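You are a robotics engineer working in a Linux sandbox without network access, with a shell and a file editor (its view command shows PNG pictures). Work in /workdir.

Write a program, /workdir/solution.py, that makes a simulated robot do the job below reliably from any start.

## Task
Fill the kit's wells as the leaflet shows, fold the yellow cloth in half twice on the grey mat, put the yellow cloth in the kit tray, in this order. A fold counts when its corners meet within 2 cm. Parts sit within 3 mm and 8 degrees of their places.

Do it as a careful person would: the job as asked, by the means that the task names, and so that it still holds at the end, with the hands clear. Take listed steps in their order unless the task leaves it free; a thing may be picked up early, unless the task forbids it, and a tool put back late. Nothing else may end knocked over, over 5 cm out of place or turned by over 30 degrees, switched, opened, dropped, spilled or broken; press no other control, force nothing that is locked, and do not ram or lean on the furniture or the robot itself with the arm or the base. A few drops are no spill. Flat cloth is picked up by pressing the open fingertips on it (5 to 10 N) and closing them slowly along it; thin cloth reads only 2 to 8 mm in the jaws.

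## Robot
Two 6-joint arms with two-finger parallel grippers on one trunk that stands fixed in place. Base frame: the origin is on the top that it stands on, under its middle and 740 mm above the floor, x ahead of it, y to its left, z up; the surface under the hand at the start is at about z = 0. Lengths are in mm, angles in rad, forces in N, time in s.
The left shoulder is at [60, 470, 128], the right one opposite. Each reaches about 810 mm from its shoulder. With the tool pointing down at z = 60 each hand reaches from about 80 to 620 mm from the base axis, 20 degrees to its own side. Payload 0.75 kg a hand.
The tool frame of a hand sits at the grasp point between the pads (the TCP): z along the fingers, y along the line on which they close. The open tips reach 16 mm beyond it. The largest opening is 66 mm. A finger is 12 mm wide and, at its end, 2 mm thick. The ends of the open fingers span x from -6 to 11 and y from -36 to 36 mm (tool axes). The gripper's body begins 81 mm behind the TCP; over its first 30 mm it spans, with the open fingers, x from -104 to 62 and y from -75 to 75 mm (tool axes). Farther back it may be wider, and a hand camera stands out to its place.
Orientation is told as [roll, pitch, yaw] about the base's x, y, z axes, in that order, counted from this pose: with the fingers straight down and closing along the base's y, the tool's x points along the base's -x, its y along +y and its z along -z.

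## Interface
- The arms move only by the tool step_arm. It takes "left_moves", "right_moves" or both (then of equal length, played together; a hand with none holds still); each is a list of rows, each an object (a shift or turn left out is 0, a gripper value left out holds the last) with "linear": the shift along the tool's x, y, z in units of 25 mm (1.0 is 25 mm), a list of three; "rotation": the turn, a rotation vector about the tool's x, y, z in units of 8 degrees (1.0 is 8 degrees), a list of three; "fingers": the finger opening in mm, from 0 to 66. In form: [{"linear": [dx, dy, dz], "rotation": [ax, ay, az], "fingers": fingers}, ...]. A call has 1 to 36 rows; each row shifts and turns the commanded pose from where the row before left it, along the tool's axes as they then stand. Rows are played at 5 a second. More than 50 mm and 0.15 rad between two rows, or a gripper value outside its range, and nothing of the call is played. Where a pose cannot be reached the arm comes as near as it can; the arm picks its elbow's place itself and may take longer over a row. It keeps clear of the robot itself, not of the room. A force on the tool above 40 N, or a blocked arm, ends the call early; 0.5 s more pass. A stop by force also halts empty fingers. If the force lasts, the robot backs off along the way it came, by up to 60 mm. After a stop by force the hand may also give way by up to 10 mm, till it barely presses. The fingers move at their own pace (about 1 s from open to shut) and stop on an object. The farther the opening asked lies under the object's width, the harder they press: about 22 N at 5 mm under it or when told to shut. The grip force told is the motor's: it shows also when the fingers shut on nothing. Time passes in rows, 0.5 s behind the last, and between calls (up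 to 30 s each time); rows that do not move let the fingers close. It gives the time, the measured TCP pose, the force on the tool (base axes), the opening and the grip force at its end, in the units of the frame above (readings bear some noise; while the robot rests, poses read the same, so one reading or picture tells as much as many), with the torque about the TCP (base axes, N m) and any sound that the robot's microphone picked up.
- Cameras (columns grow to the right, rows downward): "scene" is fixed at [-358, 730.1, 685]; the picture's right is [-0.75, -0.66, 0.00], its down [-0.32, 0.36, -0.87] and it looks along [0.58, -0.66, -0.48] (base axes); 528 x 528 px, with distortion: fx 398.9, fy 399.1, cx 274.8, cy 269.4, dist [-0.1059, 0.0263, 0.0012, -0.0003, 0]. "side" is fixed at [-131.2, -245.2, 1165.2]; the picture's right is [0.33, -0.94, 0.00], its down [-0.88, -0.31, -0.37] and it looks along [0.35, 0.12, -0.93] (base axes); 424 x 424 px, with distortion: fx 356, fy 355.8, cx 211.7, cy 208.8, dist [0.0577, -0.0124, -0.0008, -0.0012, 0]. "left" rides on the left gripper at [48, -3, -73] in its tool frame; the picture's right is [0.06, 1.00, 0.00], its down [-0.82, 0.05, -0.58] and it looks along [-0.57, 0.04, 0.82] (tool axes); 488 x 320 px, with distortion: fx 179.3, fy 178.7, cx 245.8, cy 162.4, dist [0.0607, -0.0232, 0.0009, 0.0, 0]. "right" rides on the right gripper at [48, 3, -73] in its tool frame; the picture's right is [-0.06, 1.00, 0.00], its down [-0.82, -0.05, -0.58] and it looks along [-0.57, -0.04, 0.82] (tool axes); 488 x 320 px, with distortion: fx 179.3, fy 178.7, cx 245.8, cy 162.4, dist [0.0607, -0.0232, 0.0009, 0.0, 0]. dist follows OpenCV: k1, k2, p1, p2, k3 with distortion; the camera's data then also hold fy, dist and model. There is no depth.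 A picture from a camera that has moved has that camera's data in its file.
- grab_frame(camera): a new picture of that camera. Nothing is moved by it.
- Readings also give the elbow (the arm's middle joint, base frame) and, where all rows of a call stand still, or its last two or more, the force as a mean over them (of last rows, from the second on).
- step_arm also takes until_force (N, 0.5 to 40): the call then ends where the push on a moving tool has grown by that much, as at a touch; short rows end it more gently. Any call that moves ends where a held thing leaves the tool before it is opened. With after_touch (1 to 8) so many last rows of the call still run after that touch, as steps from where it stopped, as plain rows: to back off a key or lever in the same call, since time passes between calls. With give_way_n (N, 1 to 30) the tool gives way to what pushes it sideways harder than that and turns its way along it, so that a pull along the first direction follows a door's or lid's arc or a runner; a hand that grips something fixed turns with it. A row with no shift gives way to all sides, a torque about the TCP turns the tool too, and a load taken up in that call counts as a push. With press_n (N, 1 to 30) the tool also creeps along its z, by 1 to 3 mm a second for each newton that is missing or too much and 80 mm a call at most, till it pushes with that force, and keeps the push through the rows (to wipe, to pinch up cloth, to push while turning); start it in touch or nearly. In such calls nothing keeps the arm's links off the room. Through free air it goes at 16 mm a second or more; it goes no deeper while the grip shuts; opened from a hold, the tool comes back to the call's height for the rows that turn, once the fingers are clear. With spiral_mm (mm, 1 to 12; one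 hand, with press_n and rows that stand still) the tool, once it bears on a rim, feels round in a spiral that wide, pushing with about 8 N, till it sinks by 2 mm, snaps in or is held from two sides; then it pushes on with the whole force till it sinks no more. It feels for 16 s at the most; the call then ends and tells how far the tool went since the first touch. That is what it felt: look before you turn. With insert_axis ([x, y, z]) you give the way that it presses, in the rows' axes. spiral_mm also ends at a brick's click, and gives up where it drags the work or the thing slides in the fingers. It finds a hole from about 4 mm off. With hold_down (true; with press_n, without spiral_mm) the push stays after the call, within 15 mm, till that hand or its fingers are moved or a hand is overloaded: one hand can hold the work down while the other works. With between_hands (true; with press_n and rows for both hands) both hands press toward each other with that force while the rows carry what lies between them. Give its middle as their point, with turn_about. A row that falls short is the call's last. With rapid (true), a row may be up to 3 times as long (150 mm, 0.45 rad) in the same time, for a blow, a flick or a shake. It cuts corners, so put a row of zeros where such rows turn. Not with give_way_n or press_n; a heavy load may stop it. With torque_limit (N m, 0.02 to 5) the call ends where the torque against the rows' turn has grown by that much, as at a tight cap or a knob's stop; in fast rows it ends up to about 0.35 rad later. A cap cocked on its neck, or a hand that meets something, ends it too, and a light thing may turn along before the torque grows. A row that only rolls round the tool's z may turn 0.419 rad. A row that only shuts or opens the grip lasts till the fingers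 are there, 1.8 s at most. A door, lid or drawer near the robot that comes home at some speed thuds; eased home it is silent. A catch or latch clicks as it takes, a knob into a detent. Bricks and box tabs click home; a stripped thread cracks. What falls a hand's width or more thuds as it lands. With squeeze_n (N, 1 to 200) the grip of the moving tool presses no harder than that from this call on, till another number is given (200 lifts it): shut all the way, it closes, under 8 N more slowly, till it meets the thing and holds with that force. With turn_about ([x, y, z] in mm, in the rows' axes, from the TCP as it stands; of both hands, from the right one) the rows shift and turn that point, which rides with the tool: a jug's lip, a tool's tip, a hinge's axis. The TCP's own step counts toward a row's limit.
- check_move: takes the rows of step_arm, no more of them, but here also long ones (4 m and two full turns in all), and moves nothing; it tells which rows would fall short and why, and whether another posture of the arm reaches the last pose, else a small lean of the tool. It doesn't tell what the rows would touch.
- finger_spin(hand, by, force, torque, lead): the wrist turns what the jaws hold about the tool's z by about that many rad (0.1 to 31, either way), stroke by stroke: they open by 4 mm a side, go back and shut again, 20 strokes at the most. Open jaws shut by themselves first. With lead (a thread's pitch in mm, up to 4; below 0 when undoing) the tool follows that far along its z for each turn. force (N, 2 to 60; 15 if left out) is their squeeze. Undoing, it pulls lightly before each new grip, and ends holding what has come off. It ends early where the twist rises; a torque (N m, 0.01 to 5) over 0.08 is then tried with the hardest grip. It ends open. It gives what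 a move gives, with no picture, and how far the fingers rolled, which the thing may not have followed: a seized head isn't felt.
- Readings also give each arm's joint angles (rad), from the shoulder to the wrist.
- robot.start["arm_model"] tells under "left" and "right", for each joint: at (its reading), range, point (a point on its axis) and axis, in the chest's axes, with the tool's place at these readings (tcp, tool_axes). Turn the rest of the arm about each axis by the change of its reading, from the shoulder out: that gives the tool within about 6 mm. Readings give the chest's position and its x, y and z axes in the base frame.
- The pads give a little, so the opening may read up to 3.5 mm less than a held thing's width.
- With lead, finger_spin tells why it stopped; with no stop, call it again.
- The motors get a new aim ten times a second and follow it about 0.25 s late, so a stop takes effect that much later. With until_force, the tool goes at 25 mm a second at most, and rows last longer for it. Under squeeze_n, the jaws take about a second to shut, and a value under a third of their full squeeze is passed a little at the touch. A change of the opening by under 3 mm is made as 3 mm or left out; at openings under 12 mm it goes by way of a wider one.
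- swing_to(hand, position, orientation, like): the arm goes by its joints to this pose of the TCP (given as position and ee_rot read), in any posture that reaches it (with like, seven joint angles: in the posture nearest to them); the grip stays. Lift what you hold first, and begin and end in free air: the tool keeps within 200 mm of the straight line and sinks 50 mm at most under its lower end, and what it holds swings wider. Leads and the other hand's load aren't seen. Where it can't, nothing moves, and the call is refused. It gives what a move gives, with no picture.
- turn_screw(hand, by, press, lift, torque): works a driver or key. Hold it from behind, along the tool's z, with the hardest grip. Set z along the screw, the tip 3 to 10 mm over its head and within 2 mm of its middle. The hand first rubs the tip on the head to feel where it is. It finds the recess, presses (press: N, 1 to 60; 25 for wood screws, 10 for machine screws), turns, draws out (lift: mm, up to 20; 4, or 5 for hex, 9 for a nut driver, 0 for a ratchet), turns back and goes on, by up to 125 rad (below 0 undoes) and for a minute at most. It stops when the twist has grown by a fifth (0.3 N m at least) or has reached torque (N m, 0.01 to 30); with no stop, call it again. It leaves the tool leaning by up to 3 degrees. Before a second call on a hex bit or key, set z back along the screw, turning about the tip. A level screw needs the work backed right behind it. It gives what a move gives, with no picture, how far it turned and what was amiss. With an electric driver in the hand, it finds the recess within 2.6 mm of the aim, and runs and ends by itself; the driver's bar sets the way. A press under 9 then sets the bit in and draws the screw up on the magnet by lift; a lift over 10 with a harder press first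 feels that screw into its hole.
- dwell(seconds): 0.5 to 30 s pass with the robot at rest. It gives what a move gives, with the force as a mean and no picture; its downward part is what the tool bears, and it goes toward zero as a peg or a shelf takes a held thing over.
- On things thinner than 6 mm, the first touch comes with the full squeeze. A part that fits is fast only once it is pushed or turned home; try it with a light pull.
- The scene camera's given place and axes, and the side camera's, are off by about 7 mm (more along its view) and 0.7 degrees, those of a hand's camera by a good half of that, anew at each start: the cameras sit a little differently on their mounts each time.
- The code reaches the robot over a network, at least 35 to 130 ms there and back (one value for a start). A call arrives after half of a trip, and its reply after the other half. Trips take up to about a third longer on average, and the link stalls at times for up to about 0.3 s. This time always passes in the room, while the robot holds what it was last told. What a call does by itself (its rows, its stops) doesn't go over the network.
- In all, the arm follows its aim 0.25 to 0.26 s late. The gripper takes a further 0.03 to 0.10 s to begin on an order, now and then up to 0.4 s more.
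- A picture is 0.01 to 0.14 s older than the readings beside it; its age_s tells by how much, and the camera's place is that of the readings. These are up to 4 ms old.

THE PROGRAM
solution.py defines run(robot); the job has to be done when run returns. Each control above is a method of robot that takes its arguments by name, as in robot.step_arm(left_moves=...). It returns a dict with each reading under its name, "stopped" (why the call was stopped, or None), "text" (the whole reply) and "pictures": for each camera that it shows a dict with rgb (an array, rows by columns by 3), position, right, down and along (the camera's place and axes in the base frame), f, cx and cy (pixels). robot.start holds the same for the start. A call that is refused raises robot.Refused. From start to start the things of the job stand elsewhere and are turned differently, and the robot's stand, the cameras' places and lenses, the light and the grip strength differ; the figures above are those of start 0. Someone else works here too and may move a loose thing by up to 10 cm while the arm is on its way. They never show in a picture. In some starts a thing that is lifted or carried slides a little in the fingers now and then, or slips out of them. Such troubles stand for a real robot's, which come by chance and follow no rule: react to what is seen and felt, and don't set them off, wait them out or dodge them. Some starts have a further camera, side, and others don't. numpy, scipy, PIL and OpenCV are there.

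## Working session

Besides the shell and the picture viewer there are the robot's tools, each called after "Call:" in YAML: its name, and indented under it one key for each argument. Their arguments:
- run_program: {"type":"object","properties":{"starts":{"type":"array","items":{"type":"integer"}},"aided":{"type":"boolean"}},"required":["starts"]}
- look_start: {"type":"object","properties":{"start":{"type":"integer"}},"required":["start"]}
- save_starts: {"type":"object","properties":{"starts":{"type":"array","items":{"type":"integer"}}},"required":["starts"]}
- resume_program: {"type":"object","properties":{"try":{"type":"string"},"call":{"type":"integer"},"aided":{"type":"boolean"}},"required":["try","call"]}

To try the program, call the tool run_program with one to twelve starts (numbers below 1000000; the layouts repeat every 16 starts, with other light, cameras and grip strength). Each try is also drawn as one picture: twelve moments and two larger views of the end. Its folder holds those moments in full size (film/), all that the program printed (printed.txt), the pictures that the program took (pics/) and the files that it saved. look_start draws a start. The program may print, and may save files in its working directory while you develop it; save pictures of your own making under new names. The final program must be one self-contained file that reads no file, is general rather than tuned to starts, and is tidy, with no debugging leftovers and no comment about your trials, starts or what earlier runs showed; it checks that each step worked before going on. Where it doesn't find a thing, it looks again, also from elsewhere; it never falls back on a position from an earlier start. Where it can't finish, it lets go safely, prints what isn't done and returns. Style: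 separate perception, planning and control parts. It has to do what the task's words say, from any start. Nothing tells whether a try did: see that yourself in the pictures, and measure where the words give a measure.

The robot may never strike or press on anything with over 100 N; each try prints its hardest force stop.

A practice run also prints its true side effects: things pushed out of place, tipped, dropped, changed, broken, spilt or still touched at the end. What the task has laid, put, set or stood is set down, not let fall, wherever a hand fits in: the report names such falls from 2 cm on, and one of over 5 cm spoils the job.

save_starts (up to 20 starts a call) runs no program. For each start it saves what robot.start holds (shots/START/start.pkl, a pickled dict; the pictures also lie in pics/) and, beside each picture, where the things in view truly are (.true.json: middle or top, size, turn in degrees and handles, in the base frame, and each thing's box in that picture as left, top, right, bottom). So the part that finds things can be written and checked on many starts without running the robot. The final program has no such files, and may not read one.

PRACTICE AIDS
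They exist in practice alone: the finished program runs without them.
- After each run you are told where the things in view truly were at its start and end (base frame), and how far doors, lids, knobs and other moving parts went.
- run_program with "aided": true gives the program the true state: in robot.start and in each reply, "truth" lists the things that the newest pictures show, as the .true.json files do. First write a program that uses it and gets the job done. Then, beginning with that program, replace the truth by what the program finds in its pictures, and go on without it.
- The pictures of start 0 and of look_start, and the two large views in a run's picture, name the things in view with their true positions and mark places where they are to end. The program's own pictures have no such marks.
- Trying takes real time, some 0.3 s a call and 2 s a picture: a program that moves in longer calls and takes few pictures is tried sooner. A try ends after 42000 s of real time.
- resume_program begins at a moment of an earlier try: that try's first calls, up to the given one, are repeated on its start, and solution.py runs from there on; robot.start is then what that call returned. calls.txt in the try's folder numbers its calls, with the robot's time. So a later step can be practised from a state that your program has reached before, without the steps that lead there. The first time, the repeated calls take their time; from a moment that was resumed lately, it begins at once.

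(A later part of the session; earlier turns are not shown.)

```bash
cd /workdir && cat src/55_cloth_plans.py
```

```text
# ======================================================================================
# Planning: sweeps with the cloth
# ======================================================================================

# How a hand may lean: about the line on which its fingers close, and toward the inner finger.
PINCH_LEANS = grid([0, -7, 7, -14, 14, -21, 21, -28, 28], [0]) * DEG
FREE_LEANS = np.r_[grid([0, -7, 7, -14, 14, -21, 21, -28, 28, -38, 38, -50, 50], [0]), grid([0, -14, 14, -28, 28, -42, 42], [-18, 18]),
                   grid([0, -20, 20, -38, 38], [-38, 38])] * DEG
HOVER = 90.0
RELEASE_GAP, DRAW_OFF = 13.0, 24.0
IMPOSSIBLE = -500


class P_:
    gap = 40
    height = 6
    gap1, inset1, offset1, height1 = 44, 20, 2.5, 7
    gap2, inset2, offset2, height2, press2 = 54, 18, 5, 9, 7
    stow_in, stow_out, stow_roll, stow_press, stow_height, stow_lift = 34, 8, 4, 5, 10, 58
    unroll, slant = 60, 0
    rounds = 12


@dataclass
class Stop:
    """A place that the fingertips pass and the way from them in which the inner finger lies.

    The hand may turn from that way by play.  If a slant is given, the fingers point inward by just that angle.
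    """
    point: np.ndarray
    inner: np.ndarray
    play: float = 0.0
    slant: float = None


@dataclass
class Sweep:
    """The tool poses of one hand from its pinch to its release; side is that of the inner finger along the tool's y."""
    poses: list
    surfaces: list
    side: int
    gap: float
    merit: float


def rate(room, ease=1.0):
    """What it costs to have this little room round an arm, and this little ease in its joints."""
    return room - 16 + 30 * np.minimum(ease - 0.3, 0) - 1e3 * ((room < 2) | (ease < 0.04))


class Choices:
    """All ways in which a hand can stand at each of its stops, and how good they are by room and reach."""

    def __init__(self, arm, scene, stops, gap, side):
        self.side, self.gap, self.stages = side, gap, []
        for stop in stops:
            body = tips = hand_points(gap if stop is stops[0] else 8)
            if stop is stops[-1] and self.stages:
                body = np.r_[body, hand_points(RELEASE_GAP + 5)[::2] - side * DRAW_OFF * Y]
            leans = FREE_LEANS if self.stages and stop.slant is None else PINCH_LEANS - [0, stop.slant or 0]
            stances = np.array([(*lean, turn) for lean in leans for turn in {0, -stop.play, stop.play}])
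            yaw = bearing(side * stop.inner) - np.pi / 2
            poses = [tool_pose(stop.point, yaw + turn, pitch, -side * toward) * Pose(-TIP) for pitch, toward, turn in stances]
            poses = [pose.shifted(max(0.1 - pose(tips)[:, 2].min(), 0) * Z) for pose in poses]
            joints = np.array([arm.joints(pose) for pose in poses])
            ease = np.array([arm.margin(q) for q in joints])
            kept = np.flatnonzero(ease >= min(0.04, ease.max()))
            poses, surfaces = [poses[index] for index in kept], np.float32([arm.surfaces(q, body) for q in joints[kept]])
            merit = rate(self.room(scene, surfaces), ease[kept]) - 5 * norm(stances[kept] * [1, 1.5, 3])
            if not self.stages:
                above = [arm.joints(pose.shifted(HOVER * Z)) for pose in poses]
                merit += rate(self.room(scene, np.array([arm.surfaces(q, body) for q in above])), np.array([arm.margin(q) for q in above])) / 2
                merit -= 20 * stances[kept, 0] ** 2
            good = np.argsort(-merit)[:40]
            self.stages.append(([poses[index] for index in good], joints[kept][good], surfaces[good], merit[good], stances[kept, 0][good]))

    @staticmethod
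    def room(scene, surfaces):
        return room_for(scene, np.maximum(surfaces[:, 0], [-np.inf, -np.inf, 0]))

    def best(self, stiffness, others=None):
        """The best sweep, if twisting the cloth costs stiffness and the other arm has these surfaces at the stops."""
        totals, trails, last = np.zeros(1), [[]], None
        for index, (_, joints, surfaces, merit, pitches) in enumerate(self.stages):
            if others is not None:
                merit = merit + rate(room_beside(others[index], surfaces))
            table = totals[:, None] + merit
            if last is not None:
                steps = abs(last[0][:, None] - joints)[..., 3:].max(-1)
                table = table - 6 * steps - 1e3 * (steps > 2.6) - stiffness * abs(last[1][:, None] - pitches)
            totals, trails, last = table.max(0), [trails[before] + [choice] for choice, before in enumerate(table.argmax(0))], (joints, pitches)
        chosen = list(zip(self.stages, trails[totals.argmax()]))
        return Sweep([stage[0][choice] for stage, choice in chosen], [stage[2][choice] for stage, choice in chosen],
                     self.side, self.gap, totals.max())


def merit_of(sweeps):
    return sum(sweep.merit for sweep in sweeps.values())


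def best_sweeps(arms, scene, stops, gap, stiffness):
    """The best way to take one hand, or both together, through their stops, leaning as room and reach need."""
    choices = {name: [Choices(arms[name], scene, own, gap, side) for side in (1, -1)] for name, own in stops.items()}

    def best(name, others=None):
        return max((choice.best(stiffness, others) for choice in choices[name]), key=lambda sweep: sweep.merit)

    alone = {name: best(name) for name in stops}
    if len(stops) == 1 or merit_of(alone) < IMPOSSIBLE:
        return alone
    plans = []
    for first, second in itertools.permutations(stops):
        plan = {first: best(first, [[stop.point + np.outer(np.arange(0, 240, 20), Z)] * 2 for stop in stops[second]])}
        for name, other in ((second, first), (first, second), (second, first)):
            plan[name] = best(name, plan[other].surfaces)
        plans.append(plan)
    return max(plans, key=merit_of)


def is_clear_between(arms, scene, sweeps):
    """Whether there is room and reach on the legs from stop to stop too."""
    paths = joint_paths(arms, {name: sweep.poses for name, sweep in sweeps.items()}, 200)
    surfaces = {name: np.array([arms[name].surfaces(q, hand_points(8)) for q in path]) for name, path in paths.items()}
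    if len(sweeps) == 2 and min(room_beside(*pair) for pair in zip(*surfaces.values())) <= 0:
        return False
    return all(Choices.room(scene, surfaces[name]).min() > 0 and min(map(arms[name].margin, path)) > -0.1 for name, path in paths.items())


def plan_sweeps(arms, scene, stops, gap, stiffness=0.0):
    """The sweeps through the stops; None if there is no room or reach for them."""
    for part in ({name: own[:1] for name, own in stops.items()}, stops):
        sweeps = best_sweeps(arms, scene, part, gap, stiffness)
        if merit_of(sweeps) < IMPOSSIBLE:
            return None
    if not is_clear_between(arms, scene, sweeps):
        LOG("not clear between")
        return None
    return sweeps


# ======================================================================================
# Planning: spreading the cloth
# ======================================================================================

def turning(start, end, share):
    return heading(bearing(start) + share * wrap(bearing(end) - bearing(start)))


def place_for_square(scene):
    """Where on the mat the cloth can be spread, with room for the hands beyond its far edge."""
    far_edge = grid([132], np.linspace(-170, 170, 12), [5])
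    squares = [placed(x, 165, 0) for x in range(255, 210, -5)]
    return next((square for square in squares if room_for(scene, square(far_edge)) > 10), squares[-1])


def drag_stops(pinch, goal):
    """Stops that draw the cloth over the table by one corner, and come back a little so that the corner is laid out."""
    back = unit(pinch.point - goal)
    inner = heading(bearing(back) + np.clip(wrap(bearing(pinch.inner) - bearing(back)), -30 * DEG, 30 * DEG))
    return [pinch, Stop(pinch.point - 15 * back + 35 * Z, pinch.inner), Stop((pinch.point + goal) / 2 + 35 * Z, inner, 15 * DEG),
            Stop(goal - 10 * back + 35 * Z, inner), Stop(goal + 25 * back + P_.height * Z, inner)]


def drag_options(outline, scene, square):
    """Corners and goals to draw them to, those first that open the cloth most and bring its far side within reach."""
    goals = square(grid([-155, -90, -20, 50, 105, 130, 155], [-190, -140, 130, 160, 190], [0]))
    options = []
    for corner, goal in itertools.product(outline.corners(), goals[(abs(scene.mat.inverse()(goals)) < MAT_HALF + [-70, -20, 1]).all(1)]):
        way, length = unit(goal - corner.tip), norm(goal - corner.tip)
        trail = np.linspace(corner.tip, goal, 12)[:, None] + np.linspace(70, 15, 12)[:, None, None] * np.array([[-1], [0], [1]]) * np.cross(Z, way)
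        if length > 60 and room_for(scene, trail.reshape(-1, 3) + 15 * Z) > 0:
            drawn_out = min(((goal - outline.points) @ way).max(), 400) / 400
            farthest = square.inverse()(goal + CLOTH_SIDE * heading(bearing(way) + np.array([-142, 142]) * DEG))[:, 0].max()
            options.append((corner.merit + 0.6 * way @ unit(corner.tip - outline.centre) - 0.4 * way @ corner.inward + 2 * drawn_out
                            + 0.8 * way @ square.R[:, 0] - abs(farthest - 100) / 150, corner, goal))
    return [option[1:] for option in sorted(options, key=lambda option: -option[0])]


def edge_options(outline, creased):
    """Pairs of corners to lift the cloth by, anticlockwise, those first that are likeliest to be the ends of one of its edges.

    Each comes with whether that is sure, which it isn't near the creased places.
    """
    corners, options = outline.corners(), []
    merits = {corner: corner.merit * all(norm((corner.tip - place)[:2]) > 70 for place in creased) for corner in corners}
    for first, second in itertools.permutations(corners, 2):
        edge, way = outline.edge(first, second), unit(second.tip - first.tip)
        if len(edge) <= len(outline.points) / 2 and 225 < norm(second.tip - first.tip) < 345:
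            passed = max([c.merit for c in corners if 0 < (c.place - first.place) % len(outline.points) < len(edge) + 30], default=0)
            bow = abs(np.cross(edge - first.tip, way)[:, 2]).max()
            straight, whole = np.exp(-(bow / 30) ** 2), np.exp(-((norm(np.diff(edge, axis=0)).sum() - CLOTH_SIDE) / 30) ** 2)
            sure = min(merits[first], merits[second]) > 0.15 and bow < 24 and whole > 0.5
            options.append((merits[first] + merits[second] + straight + whole - 0.5 * passed + sure * (3 + way[1]), first, second, sure))
    return [option[1:] for option in sorted(options, key=lambda option: -option[0])]


def spread_stops(pinches, square, way):
    """Stops that lift the cloth till it hangs from both hands, and lay it out along the square's x (way 1) or against it (-1).

    The held edge ends tucked in.  Against x there is room only for the part that touches down first.
    """
    ends = np.array([pinches[name].point for name in ("right", "left")])
    across, half, stops = unit(ends[1] - ends[0]), norm(ends[1] - ends[0]) / 2, {}
    inner = np.sign(pinches["left"].inner @ np.cross(across, Z)) * square.R[:, 0]
    path = ([(-175, 300), (-160, 240), (-10, 105), (63, 25), (103, P_.height)] if way > 0 else
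            [(125, 300), (118, 238), (75, 222), (-35, 105), (-95, 14)])
    for name, side in (("right", -1), ("left", 1)):
        pinch, shift = pinches[name], -10 * (way < 0)
        halfway = (ends.mean(0) + square([path[0][0], shift, 0])) / 2 + side * (half - 3) * turning(across, square.R[:, 1], 0.5)
        stops[name] = [pinch, Stop(pinch.point - side * 3 * across + 70 * Z, pinch.inner, 20 * DEG),
                       Stop(halfway + 220 * Z, turning(pinch.inner, inner, 0.5), 20 * DEG)]
        stops[name] += [Stop(square([x, side * half + shift, z]), inner) for x, z in path]
    return stops


def plan_spread(arms, scene, outline, square, first, second, sure):
    """The sweeps that spread the cloth by a pair of corners, and whether it should then lie flat; None if there are none."""
    inner = np.cross(Z, unit(second.tip - first.tip))
    points = [outline.foothold(corner.tip, inner, P_.gap) for corner in (first, second)]
    if any(point is None for point in points) or norm(points[0] - points[1]) < 190:
        return None
    for way, names in ((1 if sure else -1, ("right", "left")), (-1, ("left", "right"))):
        pinches = {name: Stop(point, inner) for name, point in zip(names, points)}
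        sweeps = unit(pinches["left"].point - pinches["right"].point) @ square.R[:, 1] > -0.2 and plan_sweeps(
            arms, scene, spread_stops(pinches, square, way), P_.gap)
        if sweeps:
            LOG("SPREAD", way, sure, round(merit_of(sweeps)), names, [(c.tip[:2], WHICH(c)) for c in (first, second)])
            return "spread" if way > 0 else "shake", sweeps
    return None


def plan_slide(arms, scene, outline, square, first, second):
    """The sweep with which a fingertip draws one end of an edge toward where both hands can lift that edge; None if there is none."""
    tips = np.array([first.tip, second.tip])
    goals = min(square([[(85, -147, 0), (85, 147, 0)], [(-125, 137, 0), (-125, -157, 0)]]), key=lambda goals: norm(goals - tips).sum())
    inner, chord = np.cross(Z, unit(tips[1] - tips[0])), norm(tips[1] - tips[0])
    for end in np.argsort(-norm(goals - tips) * np.where(goals[:, 1] < square.p[1], 3, 1)):
        tip, other = tips[end], tips[1 - end]
        shift = other + max(chord, norm(goals[end] - other)) * unit(goals[end] - other) - tip
        point = tip + 64 * inner + 30 * unit(other - tip)
        if norm(shift) > 20 and outline.at(outline.mask, point):
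            shift *= min(140 / norm(shift), 1)
            for name, yaw in itertools.product(arms, (0, np.pi / 2)):
                sweeps = plan_sweeps(arms, scene, {name: [Stop(place, heading(yaw)) for place in (point, point + shift)]}, 0, 20)
                if sweeps:
                    LOG("SLIDE", name, tip, shift, WHICH((first, second)[end]))
                    return "slide", sweeps
    return None


def plan_unroll(arms, scene, outline):
    """The sweep with which fingertips draw the spread cloth back by its near edge, so that the tuck in the far one rolls out."""
    edge, _ = line_across(*outline.quad(X)[[0, 3]])
    for shift in grid([-P_.unroll, -45], [0, 20, 40, 60], [0]) @ edge.R.T:
        border = outline.points[::10] + shift
        if room_for(scene, border + 3 * Z) > 4 and (abs(scene.mat.inverse()(border)) <= MAT_HALF + 1).all():
            sweeps = plan_sweeps(arms, scene, {"left": [Stop(edge(25 * X) + step, edge.R[:, 1]) for step in (0, shift)]}, 60, 20)
            if sweeps:
                LOG("UNROLL", shift)
                return "unroll", sweeps
    return None


def plan_hang(arms, scene, outline, square, corner):
    """The sweep that lifts the cloth by a corner till its folds fall open, and lays it out again; None if there is none."""
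    point, goal, back = outline.foothold(corner.tip, corner.inward, P_.gap), square([135, 135, 0]), heading(-135 * DEG)
    if point is None:
        return None
    pinch = Stop(point, corner.inward, 15 * DEG)
    stops = [pinch, Stop(point + 70 * Z, corner.inward, 20 * DEG), Stop(goal + 290 * back + 335 * Z, back, 40 * DEG),
             Stop(goal + 220 * back + 240 * Z, back, 20 * DEG), Stop(goal - 10 * back + 35 * Z, back), Stop(goal + 25 * back + P_.height * Z, back)]
    sweeps = plan_sweeps(arms, scene, {"left": stops}, P_.gap)
    LOG("HANG", corner.tip, WHICH(corner), bool(sweeps))
    return sweeps and ("hang", sweeps)


def opening_moves(arms, scene, outline, square, creased, made, loose):
    """Ways to open the cloth further after the kinds of move already made, the best first: each as its kind and its sweeps.

    If the cloth lies folded, loose is where its corners should be.
    """
    if loose is not None or (outline.area < 0.62 * CLOTH_SIDE ** 2 and len(made) >= 3 and "hang" not in made[-3:]):
        corners = sorted(outline.corners(), key=lambda corner: -corner.merit if loose is None else norm(corner.tip - loose))
        yield from filter(None, (plan_hang(arms, scene, outline, square, corner) for corner in corners))
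    if (made[-1:] == ["spread"] or made[-2:] == ["spread", "unroll"]) and outline.is_spread():
        yield from filter(None, [plan_unroll(arms, scene, outline)])
    edges = edge_options(outline, creased)[:5] if outline.area > 0.4 * CLOTH_SIDE ** 2 else []
    for sure in (True, False):
        pairs = [edge[:2] for edge in edges if edge[2] == sure]
        yield from filter(None, (plan_spread(arms, scene, outline, square, *pair, sure) for pair in pairs))
        yield from filter(None, (plan_slide(arms, scene, outline, square, *pair) for pair in pairs if sure and made[-3:] != 3 * ["slide"]))
    for corner, goal in drag_options(outline, scene, square)[:60]:
        point = outline.foothold(corner.tip, corner.inward, P_.gap)
        for name in arms if point is not None else ():
            sweeps = plan_sweeps(arms, scene, {name: drag_stops(Stop(point, corner.inward, 15 * DEG), goal)}, P_.gap)
            if sweeps:
                LOG("DRAG", name, corner.tip, goal, WHICH(corner))
                yield "drag", sweeps


# ======================================================================================
# Planning: folding the cloth
# ======================================================================================

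def laying_stops(line, spots, hang, laid, height):
    """Stops that pinch the cloth at spots along a frame's y, lift it till it hangs, and lay it down behind another frame.

    Its free end brushes the table in passing and so trails flat, and the rest comes down drawn tight.
    """
    stops = {}
    for name, y in spots.items():
        slack, back = y - np.sign(y), -laid.R[:, 0]
        sweep = laid([(-hang - 45, slack, hang + 22), (-hang - 22, slack, hang), (-hang + 20, slack, hang - 14)])
        stops[name] = ([Stop(line(y * Y), -line.R[:, 0]), Stop(line([0, slack, hang + 20]), -line.R[:, 0])]
                       + [Stop(point, back) for point in sweep]
                       + [Stop(point, back, slant=P_.slant * DEG) for point in laid([(-22, slack, 26), (0, slack, height)])])
    return stops


def line_across(start, end):
    """A frame midway between two points with its y toward the second, and half their distance."""
    return placed(*(start + end)[:2] / 2, bearing(np.cross(end - start, Z))), norm(end - start) / 2


def first_plan(arms, scene, options, gap):
    """The sweeps for the first of some sets of stops that has any."""
    sweeps = next(filter(None, (plan_sweeps(arms, scene, stops, gap, 20) for stops in options)), None)
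    LOG("PLAN", sweeps and (round(merit_of(sweeps)), {n: (s.poses[-1](TIP), np.round(s.poses[0].R[:, 2] * 100), np.round(s.poses[-1].R[:, 2] * 100)) for n, s in sweeps.items()}))
    return sweeps


def plan_first_fold(arms, scene, outline):
    """The sweeps that pinch the flat cloth at both ends of its middle line, so that its halves hang together, and lay it down so."""
    tips = outline.quad(X)
    line, half = line_across(*tips[[0, 3]] + (148 - P_.offset1) * unit(tips[[1, 2]] - tips[[0, 3]]))
    spots = {"right": P_.inset1 - half, "left": half - P_.inset1}
    places = [placed(x, y, -37 * DEG) * Pose(50 * X) for x, y in ((210, 112), (212, 124), (198, 112), (200, 126), (225, 124))]
    return first_plan(arms, scene, (laying_stops(line, spots, 155 - P_.gap1 / 2, laid, P_.height1) for laid in places), P_.gap1)


def gate_of(scene):
    """A frame in the gap between the mast and the nearest part in its well, with its x on the way into the tray's bay."""
    part = min(PARTS, key=lambda part: norm(scene.tray(part.well.p)))
    well = at_height(scene.tray(part.well.p), 0)
    return line_across(ROBOT_FOOTPRINTS[0][2] * unit(well), well - part.radius * unit(well))[0]


def plan_second_fold(arms, scene, outline):
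    """The sweeps that pinch both layers of the strip at the ends of its middle line, and lay it down facing the gate."""
    tips = outline.quad(gate_of(scene).R[:, 0])
    sides = tips[[1, 2]] - tips[[0, 3]]
    line, half = line_across(*tips[[0, 3]] + sides / 2 - P_.offset2 * unit(sides))
    spots = {"right": half - P_.inset2, "left": P_.inset2 - half}
    places = [placed(x, y, yaw * DEG) for x, y, yaw in ((182, 58, -128), (190, 55, -135), (172, 72, -135), (195, 70, -128), (172, 58, -150))]
    return first_plan(arms, scene, (laying_stops(line, spots, 155 - P_.gap2 / 2, laid, P_.height2) for laid in places), P_.gap2)


def plan_stow(arms, scene, outline):
    """The sweep that takes the folded cloth by its thick edge and draws it low over the rim into the tray's bay, so that it never hangs."""
    gate = gate_of(scene)
    edge, _ = line_across(*outline.quad(gate.R[:, 0])[1:3])
    pinch = Stop(edge((P_.stow_out - P_.stow_in) / 2 * X), -edge.R[:, 0], slant=P_.stow_roll * DEG)
    stops = [pinch, Stop(pinch.point + edge.R @ [5, 0, 25], pinch.inner)]
    stops += [Stop(gate([x, 0, z]), -gate.R[:, 0]) for x, z in ((-25, P_.stow_lift - 5), (40, P_.stow_lift))]
    stops += [Stop(scene.tray(point), scene.tray.R @ heading(turn * DEG), slant=slant) for point, turn, slant in
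              (((-42, 55, P_.stow_lift), 75, None), ((-38, -10, 48), 90, None), ((-34, -42, 30), 90, 0), ((-32, -62, TRAY_FLOOR + P_.stow_height), 90, 0))]
    return first_plan(arms, scene, [{"right": stops}], P_.stow_in + P_.stow_out)


def cloth_lookouts(arm, spot, spread):
    """Tool poses from which a hand's camera sees the table round a spot, strip by strip, from as nearly above as it can."""
    toward = np.sign(arm.shoulder[1])
    poses = []
    for x, y in np.array([(-0.45, 0.95), (0.45, 0.3), (-0.45, -0.3), (0.45, -0.95)]) * [spread, toward * spread]:
        target = at_height(spot, 0) + [x, y, 0]
        options = (gaze(arm, target + [0, toward * 70, height] + back * unit((arm.shoulder - target) * [1, 1, 0]), target, -toward * 90 * DEG)
                   for back in (0, 40, -40, 80, -80, 120, 170, 230, 300) for height in (330, 290))
        poses += itertools.islice((pose for pose in options if arm.margin(arm.joints(pose)) > 0.06), 1)
    return poses


def gaze(arm, eye, spot, yaw):
    """A tool pose with the camera at eye that has a spot in the part of its picture that the fingers leave free."""
    level = tool_pose([0, 0, 0], yaw).R
    sight, wanted = level @ unit([-0.25, 0, 1]), unit(spot - eye)
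    R = rotation(unit(np.cross(sight, wanted)) * np.arccos(sight @ wanted)) @ level
    return Pose(eye - R @ arm.mount.p, R)
```

```bash
cd /workdir && cat src/84_cloth.py
```

```text
# ======================================================================================
# The job: the cloth
# ======================================================================================

PARKS = {"left": tool_pose([300, 400, 230], -60 * DEG), "right": tool_pose([260, -330, 230], 45 * DEG)}


class Grips:
    """The hands as they pinch, carry and release the cloth."""

    def __init__(self, driver, scene):
        self.driver, self.scene, self.hands = driver, scene, driver.hands

    def park(self, name):
        if norm(self.hands[name].goal.p - PARKS[name].p) > 30:
            self.driver.swing(self.scene, name, PARKS[name], FULL_GAP)

    def approach(self, sweeps, outline):
        """Brings the hands above their pinches; tells if the cloth still lies there."""
        if "right" not in sweeps:
            self.park("right")
        elif norm((self.hands["left"].goal.p - sweeps["right"].poses[0].p)[:2]) < 300:
            self.park("left")
        for name in sorted(sweeps, reverse=True):
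            self.driver.swing(self.scene, name, sweeps[name].poses[0].shifted(HOVER * Z), sweeps[name].gap)
        return not any([outline.has_moved(self.driver.look(name)) for name in sweeps])

    def set_down(self, sweeps, tolerance, force):
        """Presses the fingertips on the cloth."""
        above = {name: sweep.poses[0].shifted(12 * Z) for name, sweep in sweeps.items()}
        self.driver.move({name: pose.shifted(20 * Z) for name, pose in above.items()}, speed=120)
        for name in sweeps:
            self.hands[name].accept()
        if self.driver.move(above, speed=50):
            raise Hindered("a hand met something")
        self.driver.settle(above, tolerance=tolerance, tries=4, upright=0)
        self.driver.press({name: sweep.poses[0] for name, sweep in sweeps.items()}, force)

    def pinch(self, sweeps, tolerance=2.0, keep=0, force=6):
        """Presses the open fingertips on the cloth and shuts them along it; gives the least thickness that a hand then holds."""
        self.set_down(sweeps, tolerance, force)
        touched = {name: sweep.poses[0].inverse()(self.hands[name].pose(TIP)) - TIP for name, sweep in sweeps.items()}
        self.driver.slide_fingers({name: keep * sweep.side for name, sweep in sweeps.items()}, 0)
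        self.driver.relax()
        LOG("pinched", *[f"{name[0]} {touched[name] * [1, -sweep.side, -1]} {round(self.hands[name].force[2])}N gap {self.hands[name].gap}" for name, sweep in sweeps.items()])
        return min(self.hands[name].gap for name in sweeps)

    def slide(self, sweeps):
        """Draws the cloth along under the fingertips."""
        self.set_down(sweeps, 3.0, 6)
        self.driver.move({name: sweep.poses[1] for name, sweep in sweeps.items()}, speed=50)
        LOG("slid", [(self.hands[name].pose(TIP), self.hands[name].force) for name in sweeps])
        self.driver.relax()
        self.lift(sweeps)

    def carry(self, sweeps, first, last=None, speed=110):
        """Takes the hands through some of their stops together, to the end even if the cloth slips from one."""
        routes = {name: sweep.poses[first:last] for name, sweep in sweeps.items()}
        for _ in range(4):
            if not self.driver.move(routes, speed):
                return
            passed = min(np.argmin([norm(pose.p - self.hands[name].pose.p) for pose in route]) for name, route in routes.items())
            routes = {name: route[passed:] for name, route in routes.items()}

    def land(self, sweeps):
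        """Corrects the height at which the hands have come to rest."""
        self.driver.settle({name: sweep.poses[-1] for name, sweep in sweeps.items()}, tolerance=1.5, tries=2, upright=1)
        LOG("landed", {name: (self.hands[name].pose(TIP) - sweep.poses[-1](TIP), self.hands[name].gap) for name, sweep in sweeps.items()})

    def lift(self, names):
        self.driver.move({name: self.hands[name].goal.shifted(70 * Z) for name in names}, speed=80)

    def open_out(self, sweeps):
        """Opens the outer fingers, so that the pinched ridges lie flat again."""
        self.driver.slide_fingers({name: sweep.side for name, sweep in sweeps.items()}, P_.gap + 4)
        self.lift(sweeps)

    def draw_off(self, sweeps):
        """Opens the hands a little and draws them on, so that the pinched ridge falls over as a fold."""
        self.driver.grip({name: self.hands[name].gap + RELEASE_GAP for name in sweeps})
        self.driver.move({name: self.hands[name].goal.shifted(3 * Z - DRAW_OFF * sweep.side * unit(sweep.poses[-1].R[:, 1] * [1, 1, 0]))
                          for name, sweep in sweeps.items()}, speed=60)
        self.lift(sweeps)


class Cloth:
    """Spreads and folds the cloth, and lays it in the tray."""

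    def __init__(self, driver, scene, views):
        self.driver, self.scene, self.arms = driver, scene, driver.arms
        self.grips = Grips(driver, scene)
        self.square, self.creased, self.loose = place_for_square(scene), [], None
        self.outline = Outline(views, scene, scene.mat.p, 500, 4)

    def look(self, spot, spread, name="left"):
        """Finds the cloth's outline round a spot."""
        self.grips.park(OTHER[name])
        views = []
        for _ in range(3):
            for pose in cloth_lookouts(self.arms[name], spot, spread):
                self.driver.swing(self.scene, name, pose, FULL_GAP)
                views.append(self.driver.look(name))
            self.outline = Outline(views, self.scene, spot, 400, 2)
            if self.outline.sure.mean() > 0.97:
                break
            spot = self.outline.points[~self.outline.sure].mean(0)
        LOOKED(self, len(views))

    def take(self, sweeps, least=0.7, *manner):
        """Pinches the cloth; tells if all hands hold it at least so thick, and else leaves them clear of it."""
        if not (sweeps and self.grips.approach(sweeps, self.outline)):
            return False
        if self.grips.pinch(sweeps, *manner) > least:
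            return True
        LOG("MISSED")
        self.driver.slide_fingers(dict.fromkeys(sweeps, 0), max(sweep.gap for sweep in sweeps.values()) + 4)
        self.grips.lift(sweeps)
        return False

    def open_further(self, kind, sweeps):
        """Makes one of the opening moves; tells if it could."""
        if kind in ("slide", "unroll"):
            if not self.grips.approach(sweeps, self.outline):
                return False
            self.grips.slide(sweeps)
            return True
        if not self.take(sweeps, 0.7, 2.0, 0, 1 if kind == "hang" else 6):
            return False
        self.grips.carry(sweeps, 1, 4, speed=150)
        SNAP("open hang", self.square, tuple(sweeps))
        self.grips.carry(sweeps, 4)
        self.grips.land(sweeps)
        self.creased = [sweep.poses[-1](TIP) for sweep in sweeps.values() if len(sweeps) == 2]
        self.loose = None
        (self.grips.draw_off if kind == "spread" else self.grips.open_out)(sweeps)
        return True

    def flatten(self):
        """Draws the cloth out by one corner, spreads it by two and rolls out its tuck; gives the first fold's sweeps once it lies flat."""
        failures, made = 0, []
        for _ in range(P_.rounds):
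            sweeps = self.outline.is_flat() and plan_first_fold(self.arms, self.scene, self.outline)
            if sweeps:
                return sweeps
            moves = opening_moves(self.arms, self.scene, self.outline, self.square, self.creased, made, self.loose)
            kind, sweeps = next(itertools.islice(moves, failures // 2, None), (None, None))
            try:
                done = sweeps and self.open_further(kind, sweeps)
            except Hindered as reason:
                LOG("HINDERED", reason)
                self.driver.relax()
                self.grips.lift(sweeps)
                done = False
            failures, made = (0, made + [kind]) if done else (failures + 1, made)
            self.look(self.square.p - (55 if kind == "unroll" else 20) * X, 150)
        return None

    def lay(self, sweeps, tag, *manner):
        if not self.take(sweeps, *manner):
            return False
        SNAP(tag + " pinch", placed(0, 0, 0), ())
        self.grips.carry(sweeps, 1, -4, speed=100)
        SNAP(tag + " hang", placed(0, 0, 0), ())
        self.grips.carry(sweeps, -4, speed=100)
        self.grips.land(sweeps)
        SNAP(tag + " land", placed(0, 0, 0), ())
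        self.grips.draw_off(sweeps)
        self.creased = []
        return True

    def look_behind(self, sweeps):
        """Finds the outline of the folded cloth where the sweeps have laid it."""
        end, way = (np.mean([sweep.poses[index](TIP) for sweep in sweeps.values()], 0) for index in (-1, -3))
        self.look((end + way) / 2, 90 if len(sweeps) == 2 else 50, "right" if end[1] < -100 else "left")
```

```bash
cd /workdir && cat src/45_find_cloth.py src/60_control.py
```

```text
# ======================================================================================
# Perception: the cloth
# ======================================================================================

@dataclass(eq=False)
class Corner:
    """A corner of the cloth's outline: its tip, the way into it, how much it looks like one of the cloth's own, and its place on the outline."""
    tip: np.ndarray
    inward: np.ndarray
    merit: float
    place: int


class Outline:
    """The outline of the cloth within a square round a spot, each place as the views from most nearly above show it."""

    def __init__(self, views, scene, spot, half, cell, height=1.5):
        self.origin, count = at_height(spot, height) - [half, half, 0], int(2 * half / cell)
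        axis = (np.arange(count) + 0.5) * cell - 0.5
        points = self.origin + np.stack(np.meshgrid(axis, axis, [0]), -1)[:, :, 0]
        values, weights = [], []
        for view in views:
            pixels, sight = view.project(points).astype(np.float32), points - view.pose.p
            values.append(cv2.remap(view.yellowness, pixels, None, cv2.INTER_LINEAR))
            weights.append(view.lookup(view.hidden, pixels)[1] * (300 * sight[..., 2] / norm(sight) ** 2) ** 16)
        best = np.max(weights, 0)
        value = np.average(values, 0, np.array(weights) + 1e-30)
        value[(best == 0) | (abs(scene.leaflet.inverse()(points)) < LEAFLET_HALF + 9 * Z).all(-1)] = 0
        size = (int(count * cell),) * 2
        self.unseen = cv2.copyMakeBorder(cv2.resize(np.uint8(best == 0), size)[1:-1, 1:-1], 1, 1, 1, 1, cv2.BORDER_CONSTANT, value=1)
        sheen = (value > 0.18) & (abs(scene.mat.inverse()(points)) < MAT_HALF + [-8, -8, 99]).all(-1)
        value = np.maximum(value, 0.6 * cv2.erode(np.uint8(sheen), np.ones((3, 3)), iterations=int(4 / cell)))
        mask = np.uint8(cv2.resize(value.astype(np.float32), size, interpolation=cv2.INTER_CUBIC) > 0.45)
        contours = cv2.findContours(mask, cv2.RETR_EXTERNAL, cv2.CHAIN_APPROX_NONE)[0]
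        contour = max(contours, key=cv2.contourArea, default=np.zeros((1, 1, 2), np.int32))
        self.area = cv2.contourArea(contour)
        self.mask = cv2.drawContours(np.zeros_like(mask), [contour], 0, 1, -1)
        self.centre = self.origin * [1, 1, 0] + np.r_[np.argwhere(self.mask).mean(0)[::-1], 0]
        self.points = self.origin * [1, 1, 0] + self.evened(contour[::-1, 0])
        self.sure = self.at(cv2.dilate(self.unseen, np.ones((7, 7))), self.points) == 0

    @staticmethod
    def evened(contour):
        """Points 1 mm apart on a closed line of cells."""
        line = gaussian_filter1d(contour.astype(float), 1, axis=0, mode="wrap")
        line = np.r_[line, line[:1]]
        run = np.r_[0, np.cumsum(norm(np.diff(line, axis=0)))]
        steps = np.arange(0, max(run[-1], 1))
        return np.c_[np.interp(steps, run, line[:, 0]), np.interp(steps, run, line[:, 1]), 0 * steps]

    def at(self, image, points):
        cells = np.clip(np.rint(points - self.origin).astype(int), 0, len(image) - 1)
        return image[cells[..., 1], cells[..., 0]]

    def along(self, place, steps):
        return self.points[(place + np.asarray(steps)) % len(self.points)]

    def corners(self):
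        """The outline's outward corners, anticlockwise: the sharp ones, and those whose tip is tucked in."""
        places, found = np.arange(len(self.points)), []
        for step, corner_at in ((12, self.sharp_corner), (40, self.blunt_corner)):
            ahead, behind = (unit(self.along(places, sign * step) - self.points) for sign in (1, -1))
            opening = np.arctan2(np.cross(ahead, behind)[:, 2], (ahead * behind).sum(1)) % (2 * np.pi)
            sharpest = (opening == minimum_filter1d(opening, 7 + 2 * step, mode="wrap")) & (opening < 150 * DEG)
            found += map(corner_at, np.flatnonzero(sharpest & minimum_filter1d(self.sure, 31, mode="wrap")))
        kept = []
        for corner in sorted(found, key=lambda corner: -corner.merit):
            if all(norm(self.points[corner.place] - self.points[other.place]) > 28 for other in kept):
                kept.append(corner)
        return sorted(kept, key=lambda corner: corner.place)

    def arms_at(self, place, first, last):
        """The outline's two stretches on either side of a place: their middles and ways, the angle between them and how crooked they are."""
        arms = np.array([self.along(place, sign * np.arange(first, last)) for sign in (1, -1)])
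        half = (last - first) // 2
        middles, ways = arms.mean(1), unit(arms[:, half:].mean(1) - arms[:, :half].mean(1))
        angle = np.arctan2(np.cross(*ways)[2], ways[0] @ ways[1]) % (2 * np.pi)
        return middles, ways, angle, abs(np.cross(arms - middles[:, None], ways[:, None])[..., 2]).mean()

    def sharp_corner(self, place):
        middles, ways, angle, crooked = self.arms_at(place, 4, 27)
        blunt = abs(np.cross(self.points[place] - middles, ways)[:, 2]).mean()
        merit = np.exp(-((angle - 88 * DEG) / (30 * DEG)) ** 2 - (crooked / 0.8) ** 2 - (blunt / 3.5) ** 2)
        return Corner(self.points[place], unit(ways.sum(0)), merit, place)

    def blunt_corner(self, place):
        middles, ways, angle, crooked = self.arms_at(place, 30, 90)
        if abs(angle - 88 * DEG) > 45 * DEG:
            return self.sharp_corner(place)
        tip = middles[0] + ways[0] * np.cross(middles[1] - middles[0], ways[1])[2] / np.sin(angle)
        merit = 0.6 * np.exp(-((angle - 85 * DEG) / (30 * DEG)) ** 2 - (crooked / 2) ** 2 - (norm(self.points - tip).min() / 25) ** 2)
        return Corner(tip, unit(ways.sum(0)), merit, place) if merit > 0.1 else self.sharp_corner(place)

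    def edge(self, first, second):
        """The outline from one corner on to another."""
        return np.r_[[first.tip], self.along(first.place, np.arange(30, (second.place - first.place) % len(self.points) - 29)), [second.tip]]

    def foothold(self, tip, inner, gap):
        """The place nearest to a corner at which both fingertips, open by gap along inner, stand on the cloth; None if there is none."""
        axes = np.array([inner, np.cross(Z, inner)])
        steps = grid(np.arange(10, 75, 1.5), np.arange(-54, 55, 1.5))
        feet = np.r_[[(-gap / 2 - 7, 0)], grid([-gap / 2, gap / 2], [-13, 13])] @ axes
        steps = steps[self.at(self.mask, tip + steps[:, None] @ axes + feet).all(1)]
        return tip + steps[(abs(steps) @ [2.5, 1]).argmin()] @ axes if len(steps) else None

    def side_line(self, start, end):
        """The straight line, in homogeneous form, that fits the outline between two of its corners."""
        x, y, _ = placed(*start[:2], bearing(end - start)).inverse()(self.points).T
        near = self.points[(abs(y) < 25) & (x > 15) & (x < norm(end - start) - 15)]
        along_x, along_y, x, y = cv2.fitLine(np.float32(np.r_[near, [start, end]][:, :2]), cv2.DIST_HUBER, 0, 0.01, 0.001).ravel().astype(float)
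        return np.cross([x, y, 1], [along_x, along_y, 0])

    def quad(self, way):
        """The points in which the lines of the four sides meet, anticlockwise, the first side running most nearly in this way."""
        turn = cv2.minAreaRect(self.points[:, :2].astype(np.float32))[2] * DEG
        tips = self.points[(self.points @ heading(turn + (np.arange(4) + 0.5) * np.pi / 2).T).argmax(0)]
        lines = np.array([self.side_line(*ends) for ends in zip(tips, np.roll(tips, -1, 0))])
        meets = np.cross(np.roll(lines, 1, 0), lines)
        tips = np.nan_to_num(meets / (meets[:, 2:] + 1e-9)) * [1, 1, 0]
        return np.roll(tips, -(unit(np.roll(tips, -1, 0) - tips) @ way).argmax(), 0)

    def shape(self, way, depth=np.inf):
        """The lengths of the quad's sides, how far its first and last corner are from square, and how far the outline strays from it within a depth of these."""
        tips = self.quad(way)
        sides = np.roll(tips, -1, 0) - tips
        beyond = np.cross(self.points[:, None] - tips, unit(sides))[..., 2]
        stray = abs(beyond.max(1))[-beyond[:, 3] < depth].max(initial=0)
        return norm(sides), np.arcsin(abs(unit(sides[[0, 2]]) @ unit(sides[3])).max()), stray

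    def is_spread(self):
        """Whether the cloth lies flat and square, but for a tuck in its far edge."""
        (right, _, left, near), skew, stray = self.shape(X, 180)
        return 280 < near < 312 and min(left, right) > 215 and skew < 8 * DEG and stray < 11

    def is_flat(self):
        sides, skew, stray = self.shape(X)
        return sides.min() > 286 and sides.max() < 312 and skew < 3.5 * DEG and stray < 8

    def has_moved(self, view):
        """Whether a view shows bare table well inside the outline."""
        inside = np.argwhere(cv2.erode(self.mask, np.ones((21, 21)))[::4, ::4])[:, ::-1] * 4
        values, seen = view.lookup(view.yellowness, view.project(self.origin + np.c_[inside, np.zeros(len(inside))]))
        LOG("bare", seen.sum(), (values[seen] < 0.12).sum())
        return (values[seen] < 0.12).sum() > 25 + 0.03 * seen.sum()


# ======================================================================================
# Control: moving the hands
# ======================================================================================

ROW_SHIFT, ROW_TURN, MOST_ROWS = 25.0, 8 * DEG, 36
OTHER = {"left": "right", "right": "left"}


class Hand:
    """One arm as it is driven: where it is, and what it has been told.

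    The joints stop short of their aim by their friction and hang below it by the arm's weight, so
    the pose that is commanded leads the wanted one by both.
    """

    PLAY = np.array([4.5, 8, 8, 0.5, 1, 5]) * 1e-3
    GIVE = np.array([0, 2.2, 3.2, 13, 13, 0]) * 1e-6

    def __init__(self, name, start):
        self.name = name
        self.arm = Arm(start["arm_model"][name], np.array(start["chest position"]))
        self.take(start)
        self.arm.mount = self.read.inverse() * View(start["pictures"][name]).read_pose
        self.command = self.read
        self.lead, self.bias = np.zeros(6), np.zeros(6)
        self.aim, self.push = self.joints, 0.0

    def take(self, reply):
        roll, pitch, yaw = reply[self.name + "_ee_rot"]
        self.read = tool_pose(reply[self.name + "_position"], yaw, pitch, roll)
        self.joints = self.arm.read_joints(self.read)
        self.gap = reply[self.name + "_finger_gap"]
        self.force = np.array(reply[self.name + "_wrist_force"])

    @property
    def pose(self):
        """Where the tool truly is."""
        return self.arm.true_pose(self.joints)

    @property
    def goal(self):
        """Where the tool was last meant to be."""
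        return self.arm.true_pose(self.aim)

    @property
    def surfaces(self):
        return self.arm.surfaces(self.joints, hand_points(self.gap))

    def sag(self, q):
        return np.array([0, 0.002 + 0.018 * self.arm.levers(q)[0], 0.010, 0, 0, 0])

    def give(self, q):
        """How far the joints give way to the force with which the fingertips are to push on the table."""
        if not self.push:
            return 0
        heights = np.array([self.arm.read_pose(q + step)(TIP)[2] for step in 1e-3 * np.eye(6)]) - self.arm.read_pose(q)(TIP)[2]
        return self.GIVE * self.push * heights * 1e3

    def row_to(self, q):
        """The row that brings the joints from their last aim to q, or as far toward it as a row can."""
        self.lead = np.clip(self.lead + 5 * (q - self.aim), -self.PLAY, self.PLAY)
        self.aim = q
        step = self.command.inverse() * self.arm.read_pose(self.arm.within_reach(q + self.lead + self.bias - self.sag(q) - self.give(q)))
        shift, turn = step.p, rotation_vector(step.R)
        share = 1 / max(norm(shift) / 49.5, norm(turn) / 0.148, 1)
        self.command = self.command * Pose(share * shift, rotation(share * turn))
        return {"linear": (share * shift / ROW_SHIFT).tolist(), "rotation": (share * turn / ROW_TURN).tolist()}

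    def restart(self, command):
        """Goes on from where the joints are, the robot's commanded pose being this one."""
        self.command, self.aim = command, self.joints
        self.lead, self.bias = np.zeros(6), np.zeros(6)

    def go_on(self):
        """Goes on after the robot has made the pose in which it rests its commanded one."""
        self.command, self.aim, self.bias = self.read, self.joints, self.sag(self.joints)

    def accept(self):
        """Takes the place where the joints have come to rest as their aim, without moving them."""
        self.bias = self.arm.read_joints(self.command) - self.joints - self.lead + self.sag(self.joints)
        self.aim = self.joints


class Driver:
    """Plays paths of true tool poses on the robot and takes pictures."""

    def __init__(self, robot):
        self.robot = robot
        self.hands = {name: Hand(name, robot.start) for name in ("left", "right")}
        self.arms = {name: hand.arm for name, hand in self.hands.items()}
        self.fixed_cameras = [name for name in robot.start["pictures"] if name not in self.hands]

    def take(self, reply):
        for hand in self.hands.values():
            hand.take(reply)
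        return reply

    def look(self, camera):
        view = View(self.robot.grab_frame(camera=camera)["pictures"][camera])
        if camera in self.hands:
            hand = self.hands[camera]
            view.hand, view.gap = camera, hand.gap
            view.joints = hand.arm.read_joints(view.read_pose * hand.arm.mount.inverse())
            view.pose = hand.arm.true_pose(view.joints) * hand.arm.true_mount()
            view.hide_fingers(hand.arm.true_mount())
            view.hide_small(self.hands[OTHER[camera]].surfaces[0], 16)
        return view

    def synchronise(self, name):
        """Makes the commanded pose known again, by a swing to where the hand is."""
        hand = self.hands[name]
        hand.restart(hand.arm.read_pose(hand.arm.within_reach(hand.joints - hand.sag(hand.joints))))
        angles = Rotation.from_matrix(hand.command.R @ POINTING_DOWN).as_euler("xyz")
        try:
            self.take(self.robot.swing_to(hand=name, position=hand.command.p.tolist(), orientation=angles.tolist()))
        except self.robot.Refused:
            LOG("refused sync")

    def play(self, paths, gaps=None, **options):
        """Plays lists of joint angles, one for each row, and gives why that was stopped, if it was.

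        gaps gives a hand's opening, or a list of openings for the rows.
        """
        count = max(len(path) for path in paths.values())
        for first in range(0, count, MOST_ROWS):
            moves, commanded = {}, {}
            for name, path in paths.items():
                hand, rows = self.hands[name], []
                commanded[name] = [hand.command]
                for index in range(first, min(first + MOST_ROWS, count)):
                    rows.append(hand.row_to(path[min(index, len(path) - 1)]))
                    commanded[name].append(hand.command)
                    if gaps and name in gaps:
                        openings = np.atleast_1d(gaps[name])
                        rows[-1]["fingers"] = float(np.clip(openings[min(index, len(openings) - 1)], 0, FULL_GAP))
                moves[name + "_moves"] = rows
            reply = self.take(self.robot.step_arm(**moves, **options))
            stopped = reply["stopped"]
            if stopped or "press_n" in options:
                for name in paths:
                    hand = self.hands[name]
                    if stopped and "on the row's line" in stopped:
                        hand.restart(nearest_on_path(commanded[name], hand.read.p))
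                    elif stopped:
                        hand.go_on()
                    else:
                        hand.restart(hand.read)
                return stopped
            short = [name for name in paths if any(key.startswith(name + " hand out of reach") for key in reply)]
            for name in short:
                LOG("SHORT", [v for k, v in reply.items() if "out of reach" in k])
                self.synchronise(name)
            if short:
                return "out of reach"
        return None

    def move(self, routes, speed=200.0, gaps=None, rest=0, **options):
        """Moves hands together along straight lines through poses, and waits rest rows."""
        routes = {name: [self.hands[name].goal] + (route if isinstance(route, list) else [route]) for name, route in routes.items()}
        paths = joint_paths(self.arms, routes, speed)
        return self.play({name: path + path[-1:] * rest for name, path in paths.items()}, gaps, **options)

    def swing(self, scene, name, pose, gap):
        """Takes a hand that stands free to a pose, keeping clear of all things and of the other arm."""
        hand = self.hands[name]
        rows = free_swing(hand.arm, scene, hand.aim, hand.arm.joints(pose), hand_points(max(gap, hand.gap)), self.hands[OTHER[name]].surfaces)
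        return self.play({name: rows}, {name: gap})

    def settle(self, goals, point=TIP, tolerance=0.6, tries=3, upright=0.3):
        """Corrects hands that stand free near their goals till a point of the tool is within tolerance; its height counts by upright."""
        for _ in range(tries):
            off = {}
            for name, goal in goals.items():
                self.hands[name].accept()
                miss = self.hands[name].pose(point) - goal(point)
                if norm(miss * [1, 1, upright]) > tolerance:
                    off[name] = goal if upright else goal.shifted(np.clip(miss[2], -3, 3) * Z)
            if not off:
                return
            self.move(off, speed=20)

    def grip(self, gaps, **options):
        """Opens or shuts fingers where the hands stand."""
        self.take(self.robot.step_arm(**{name + "_moves": [{"fingers": float(gap)}] for name, gap in gaps.items()}, **options))

    def slide_fingers(self, sides, gap, **options):
        """Opens or shuts hands slowly, moving each so that its finger on one side (1 or -1, along y) stays put, or rises to keep the other up."""
        hands = {name: self.hands[name] for name in sides}
        starts = {name: (hand.goal, hand.gap) for name, hand in hands.items()}

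        def pose_at(name, opening):
            start, first = starts[name]
            shift = sides[name] * (first - opening) / 2 * start.R[:, 1]
            return start.shifted(shift + max(-2 * shift[2], 0) * (opening > first) * Z)

        for _ in range(4):
            ends = {name: np.maximum([hand.gap, gap], 13) for name, hand in hands.items()}
            count = 2 + int(max(np.ptp(pair) for pair in ends.values()) / 5.5)
            openings = {name: np.r_[np.linspace(*ends[name], count)[int(hand.gap > 13):], gap, gap] for name, hand in hands.items()}
            paths = {name: [hand.arm.joints(pose_at(name, opening)) for opening in openings[name]] for name, hand in hands.items()}
            if not self.play(paths, openings, **options):
                return

    def press(self, goals, force):
        """Sets fingertips that stand just above their goals on the table, and pushes them down with a force."""
        self.move(goals, speed=25)
        for name in goals:
            hand = self.hands[name]
            LOG("touch", name, hand.pose(TIP) - goals[name](TIP), hand.force)
            hand.aim, hand.push = hand.arm.joints(hand.goal.shifted(np.clip(hand.pose(TIP)[2] - 1, 0, 3) * Z)), force
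        self.play({name: [self.hands[name].aim] * 2 for name in goals})

    def relax(self):
        for hand in self.hands.values():
            hand.push = 0.0


class Worker:
    """Moves one hand about among the things on the table."""

    def __init__(self, driver, scene, name):
        self.driver, self.scene, self.name = driver, scene, name
        self.hand = driver.hands[name]
        self.load = np.zeros((0, 3))

    def move(self, route, gap=None, **options):
        return self.driver.move({self.name: route}, gaps=None if gap is None else {self.name: gap}, **options)

    def travel(self, goal, gap=None, without=()):
        """Brings the hand over all things to the goal, or as near above it as there is room."""
        body = np.r_[hand_points(gap or self.hand.gap), hand_points(self.hand.gap), self.load]
        route = route_over(self.hand.arm, self.scene, self.hand.goal, goal, body, 14, without)
        if route[0].p[2] > self.hand.goal.p[2] + 3:
            self.move(route[0], speed=120)
        return self.move(route[1:], gap)

    def look_round(self, spots, gap=None, without=()):
        """Views of these spots of the table, each from two sides and from above all parts."""
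        views = []
        for spot in spots:
            for pose in lookouts(self.hand.arm, spot):
                self.travel(pose, gap, without)
                views.append(self.driver.look(self.name))
        return views
```

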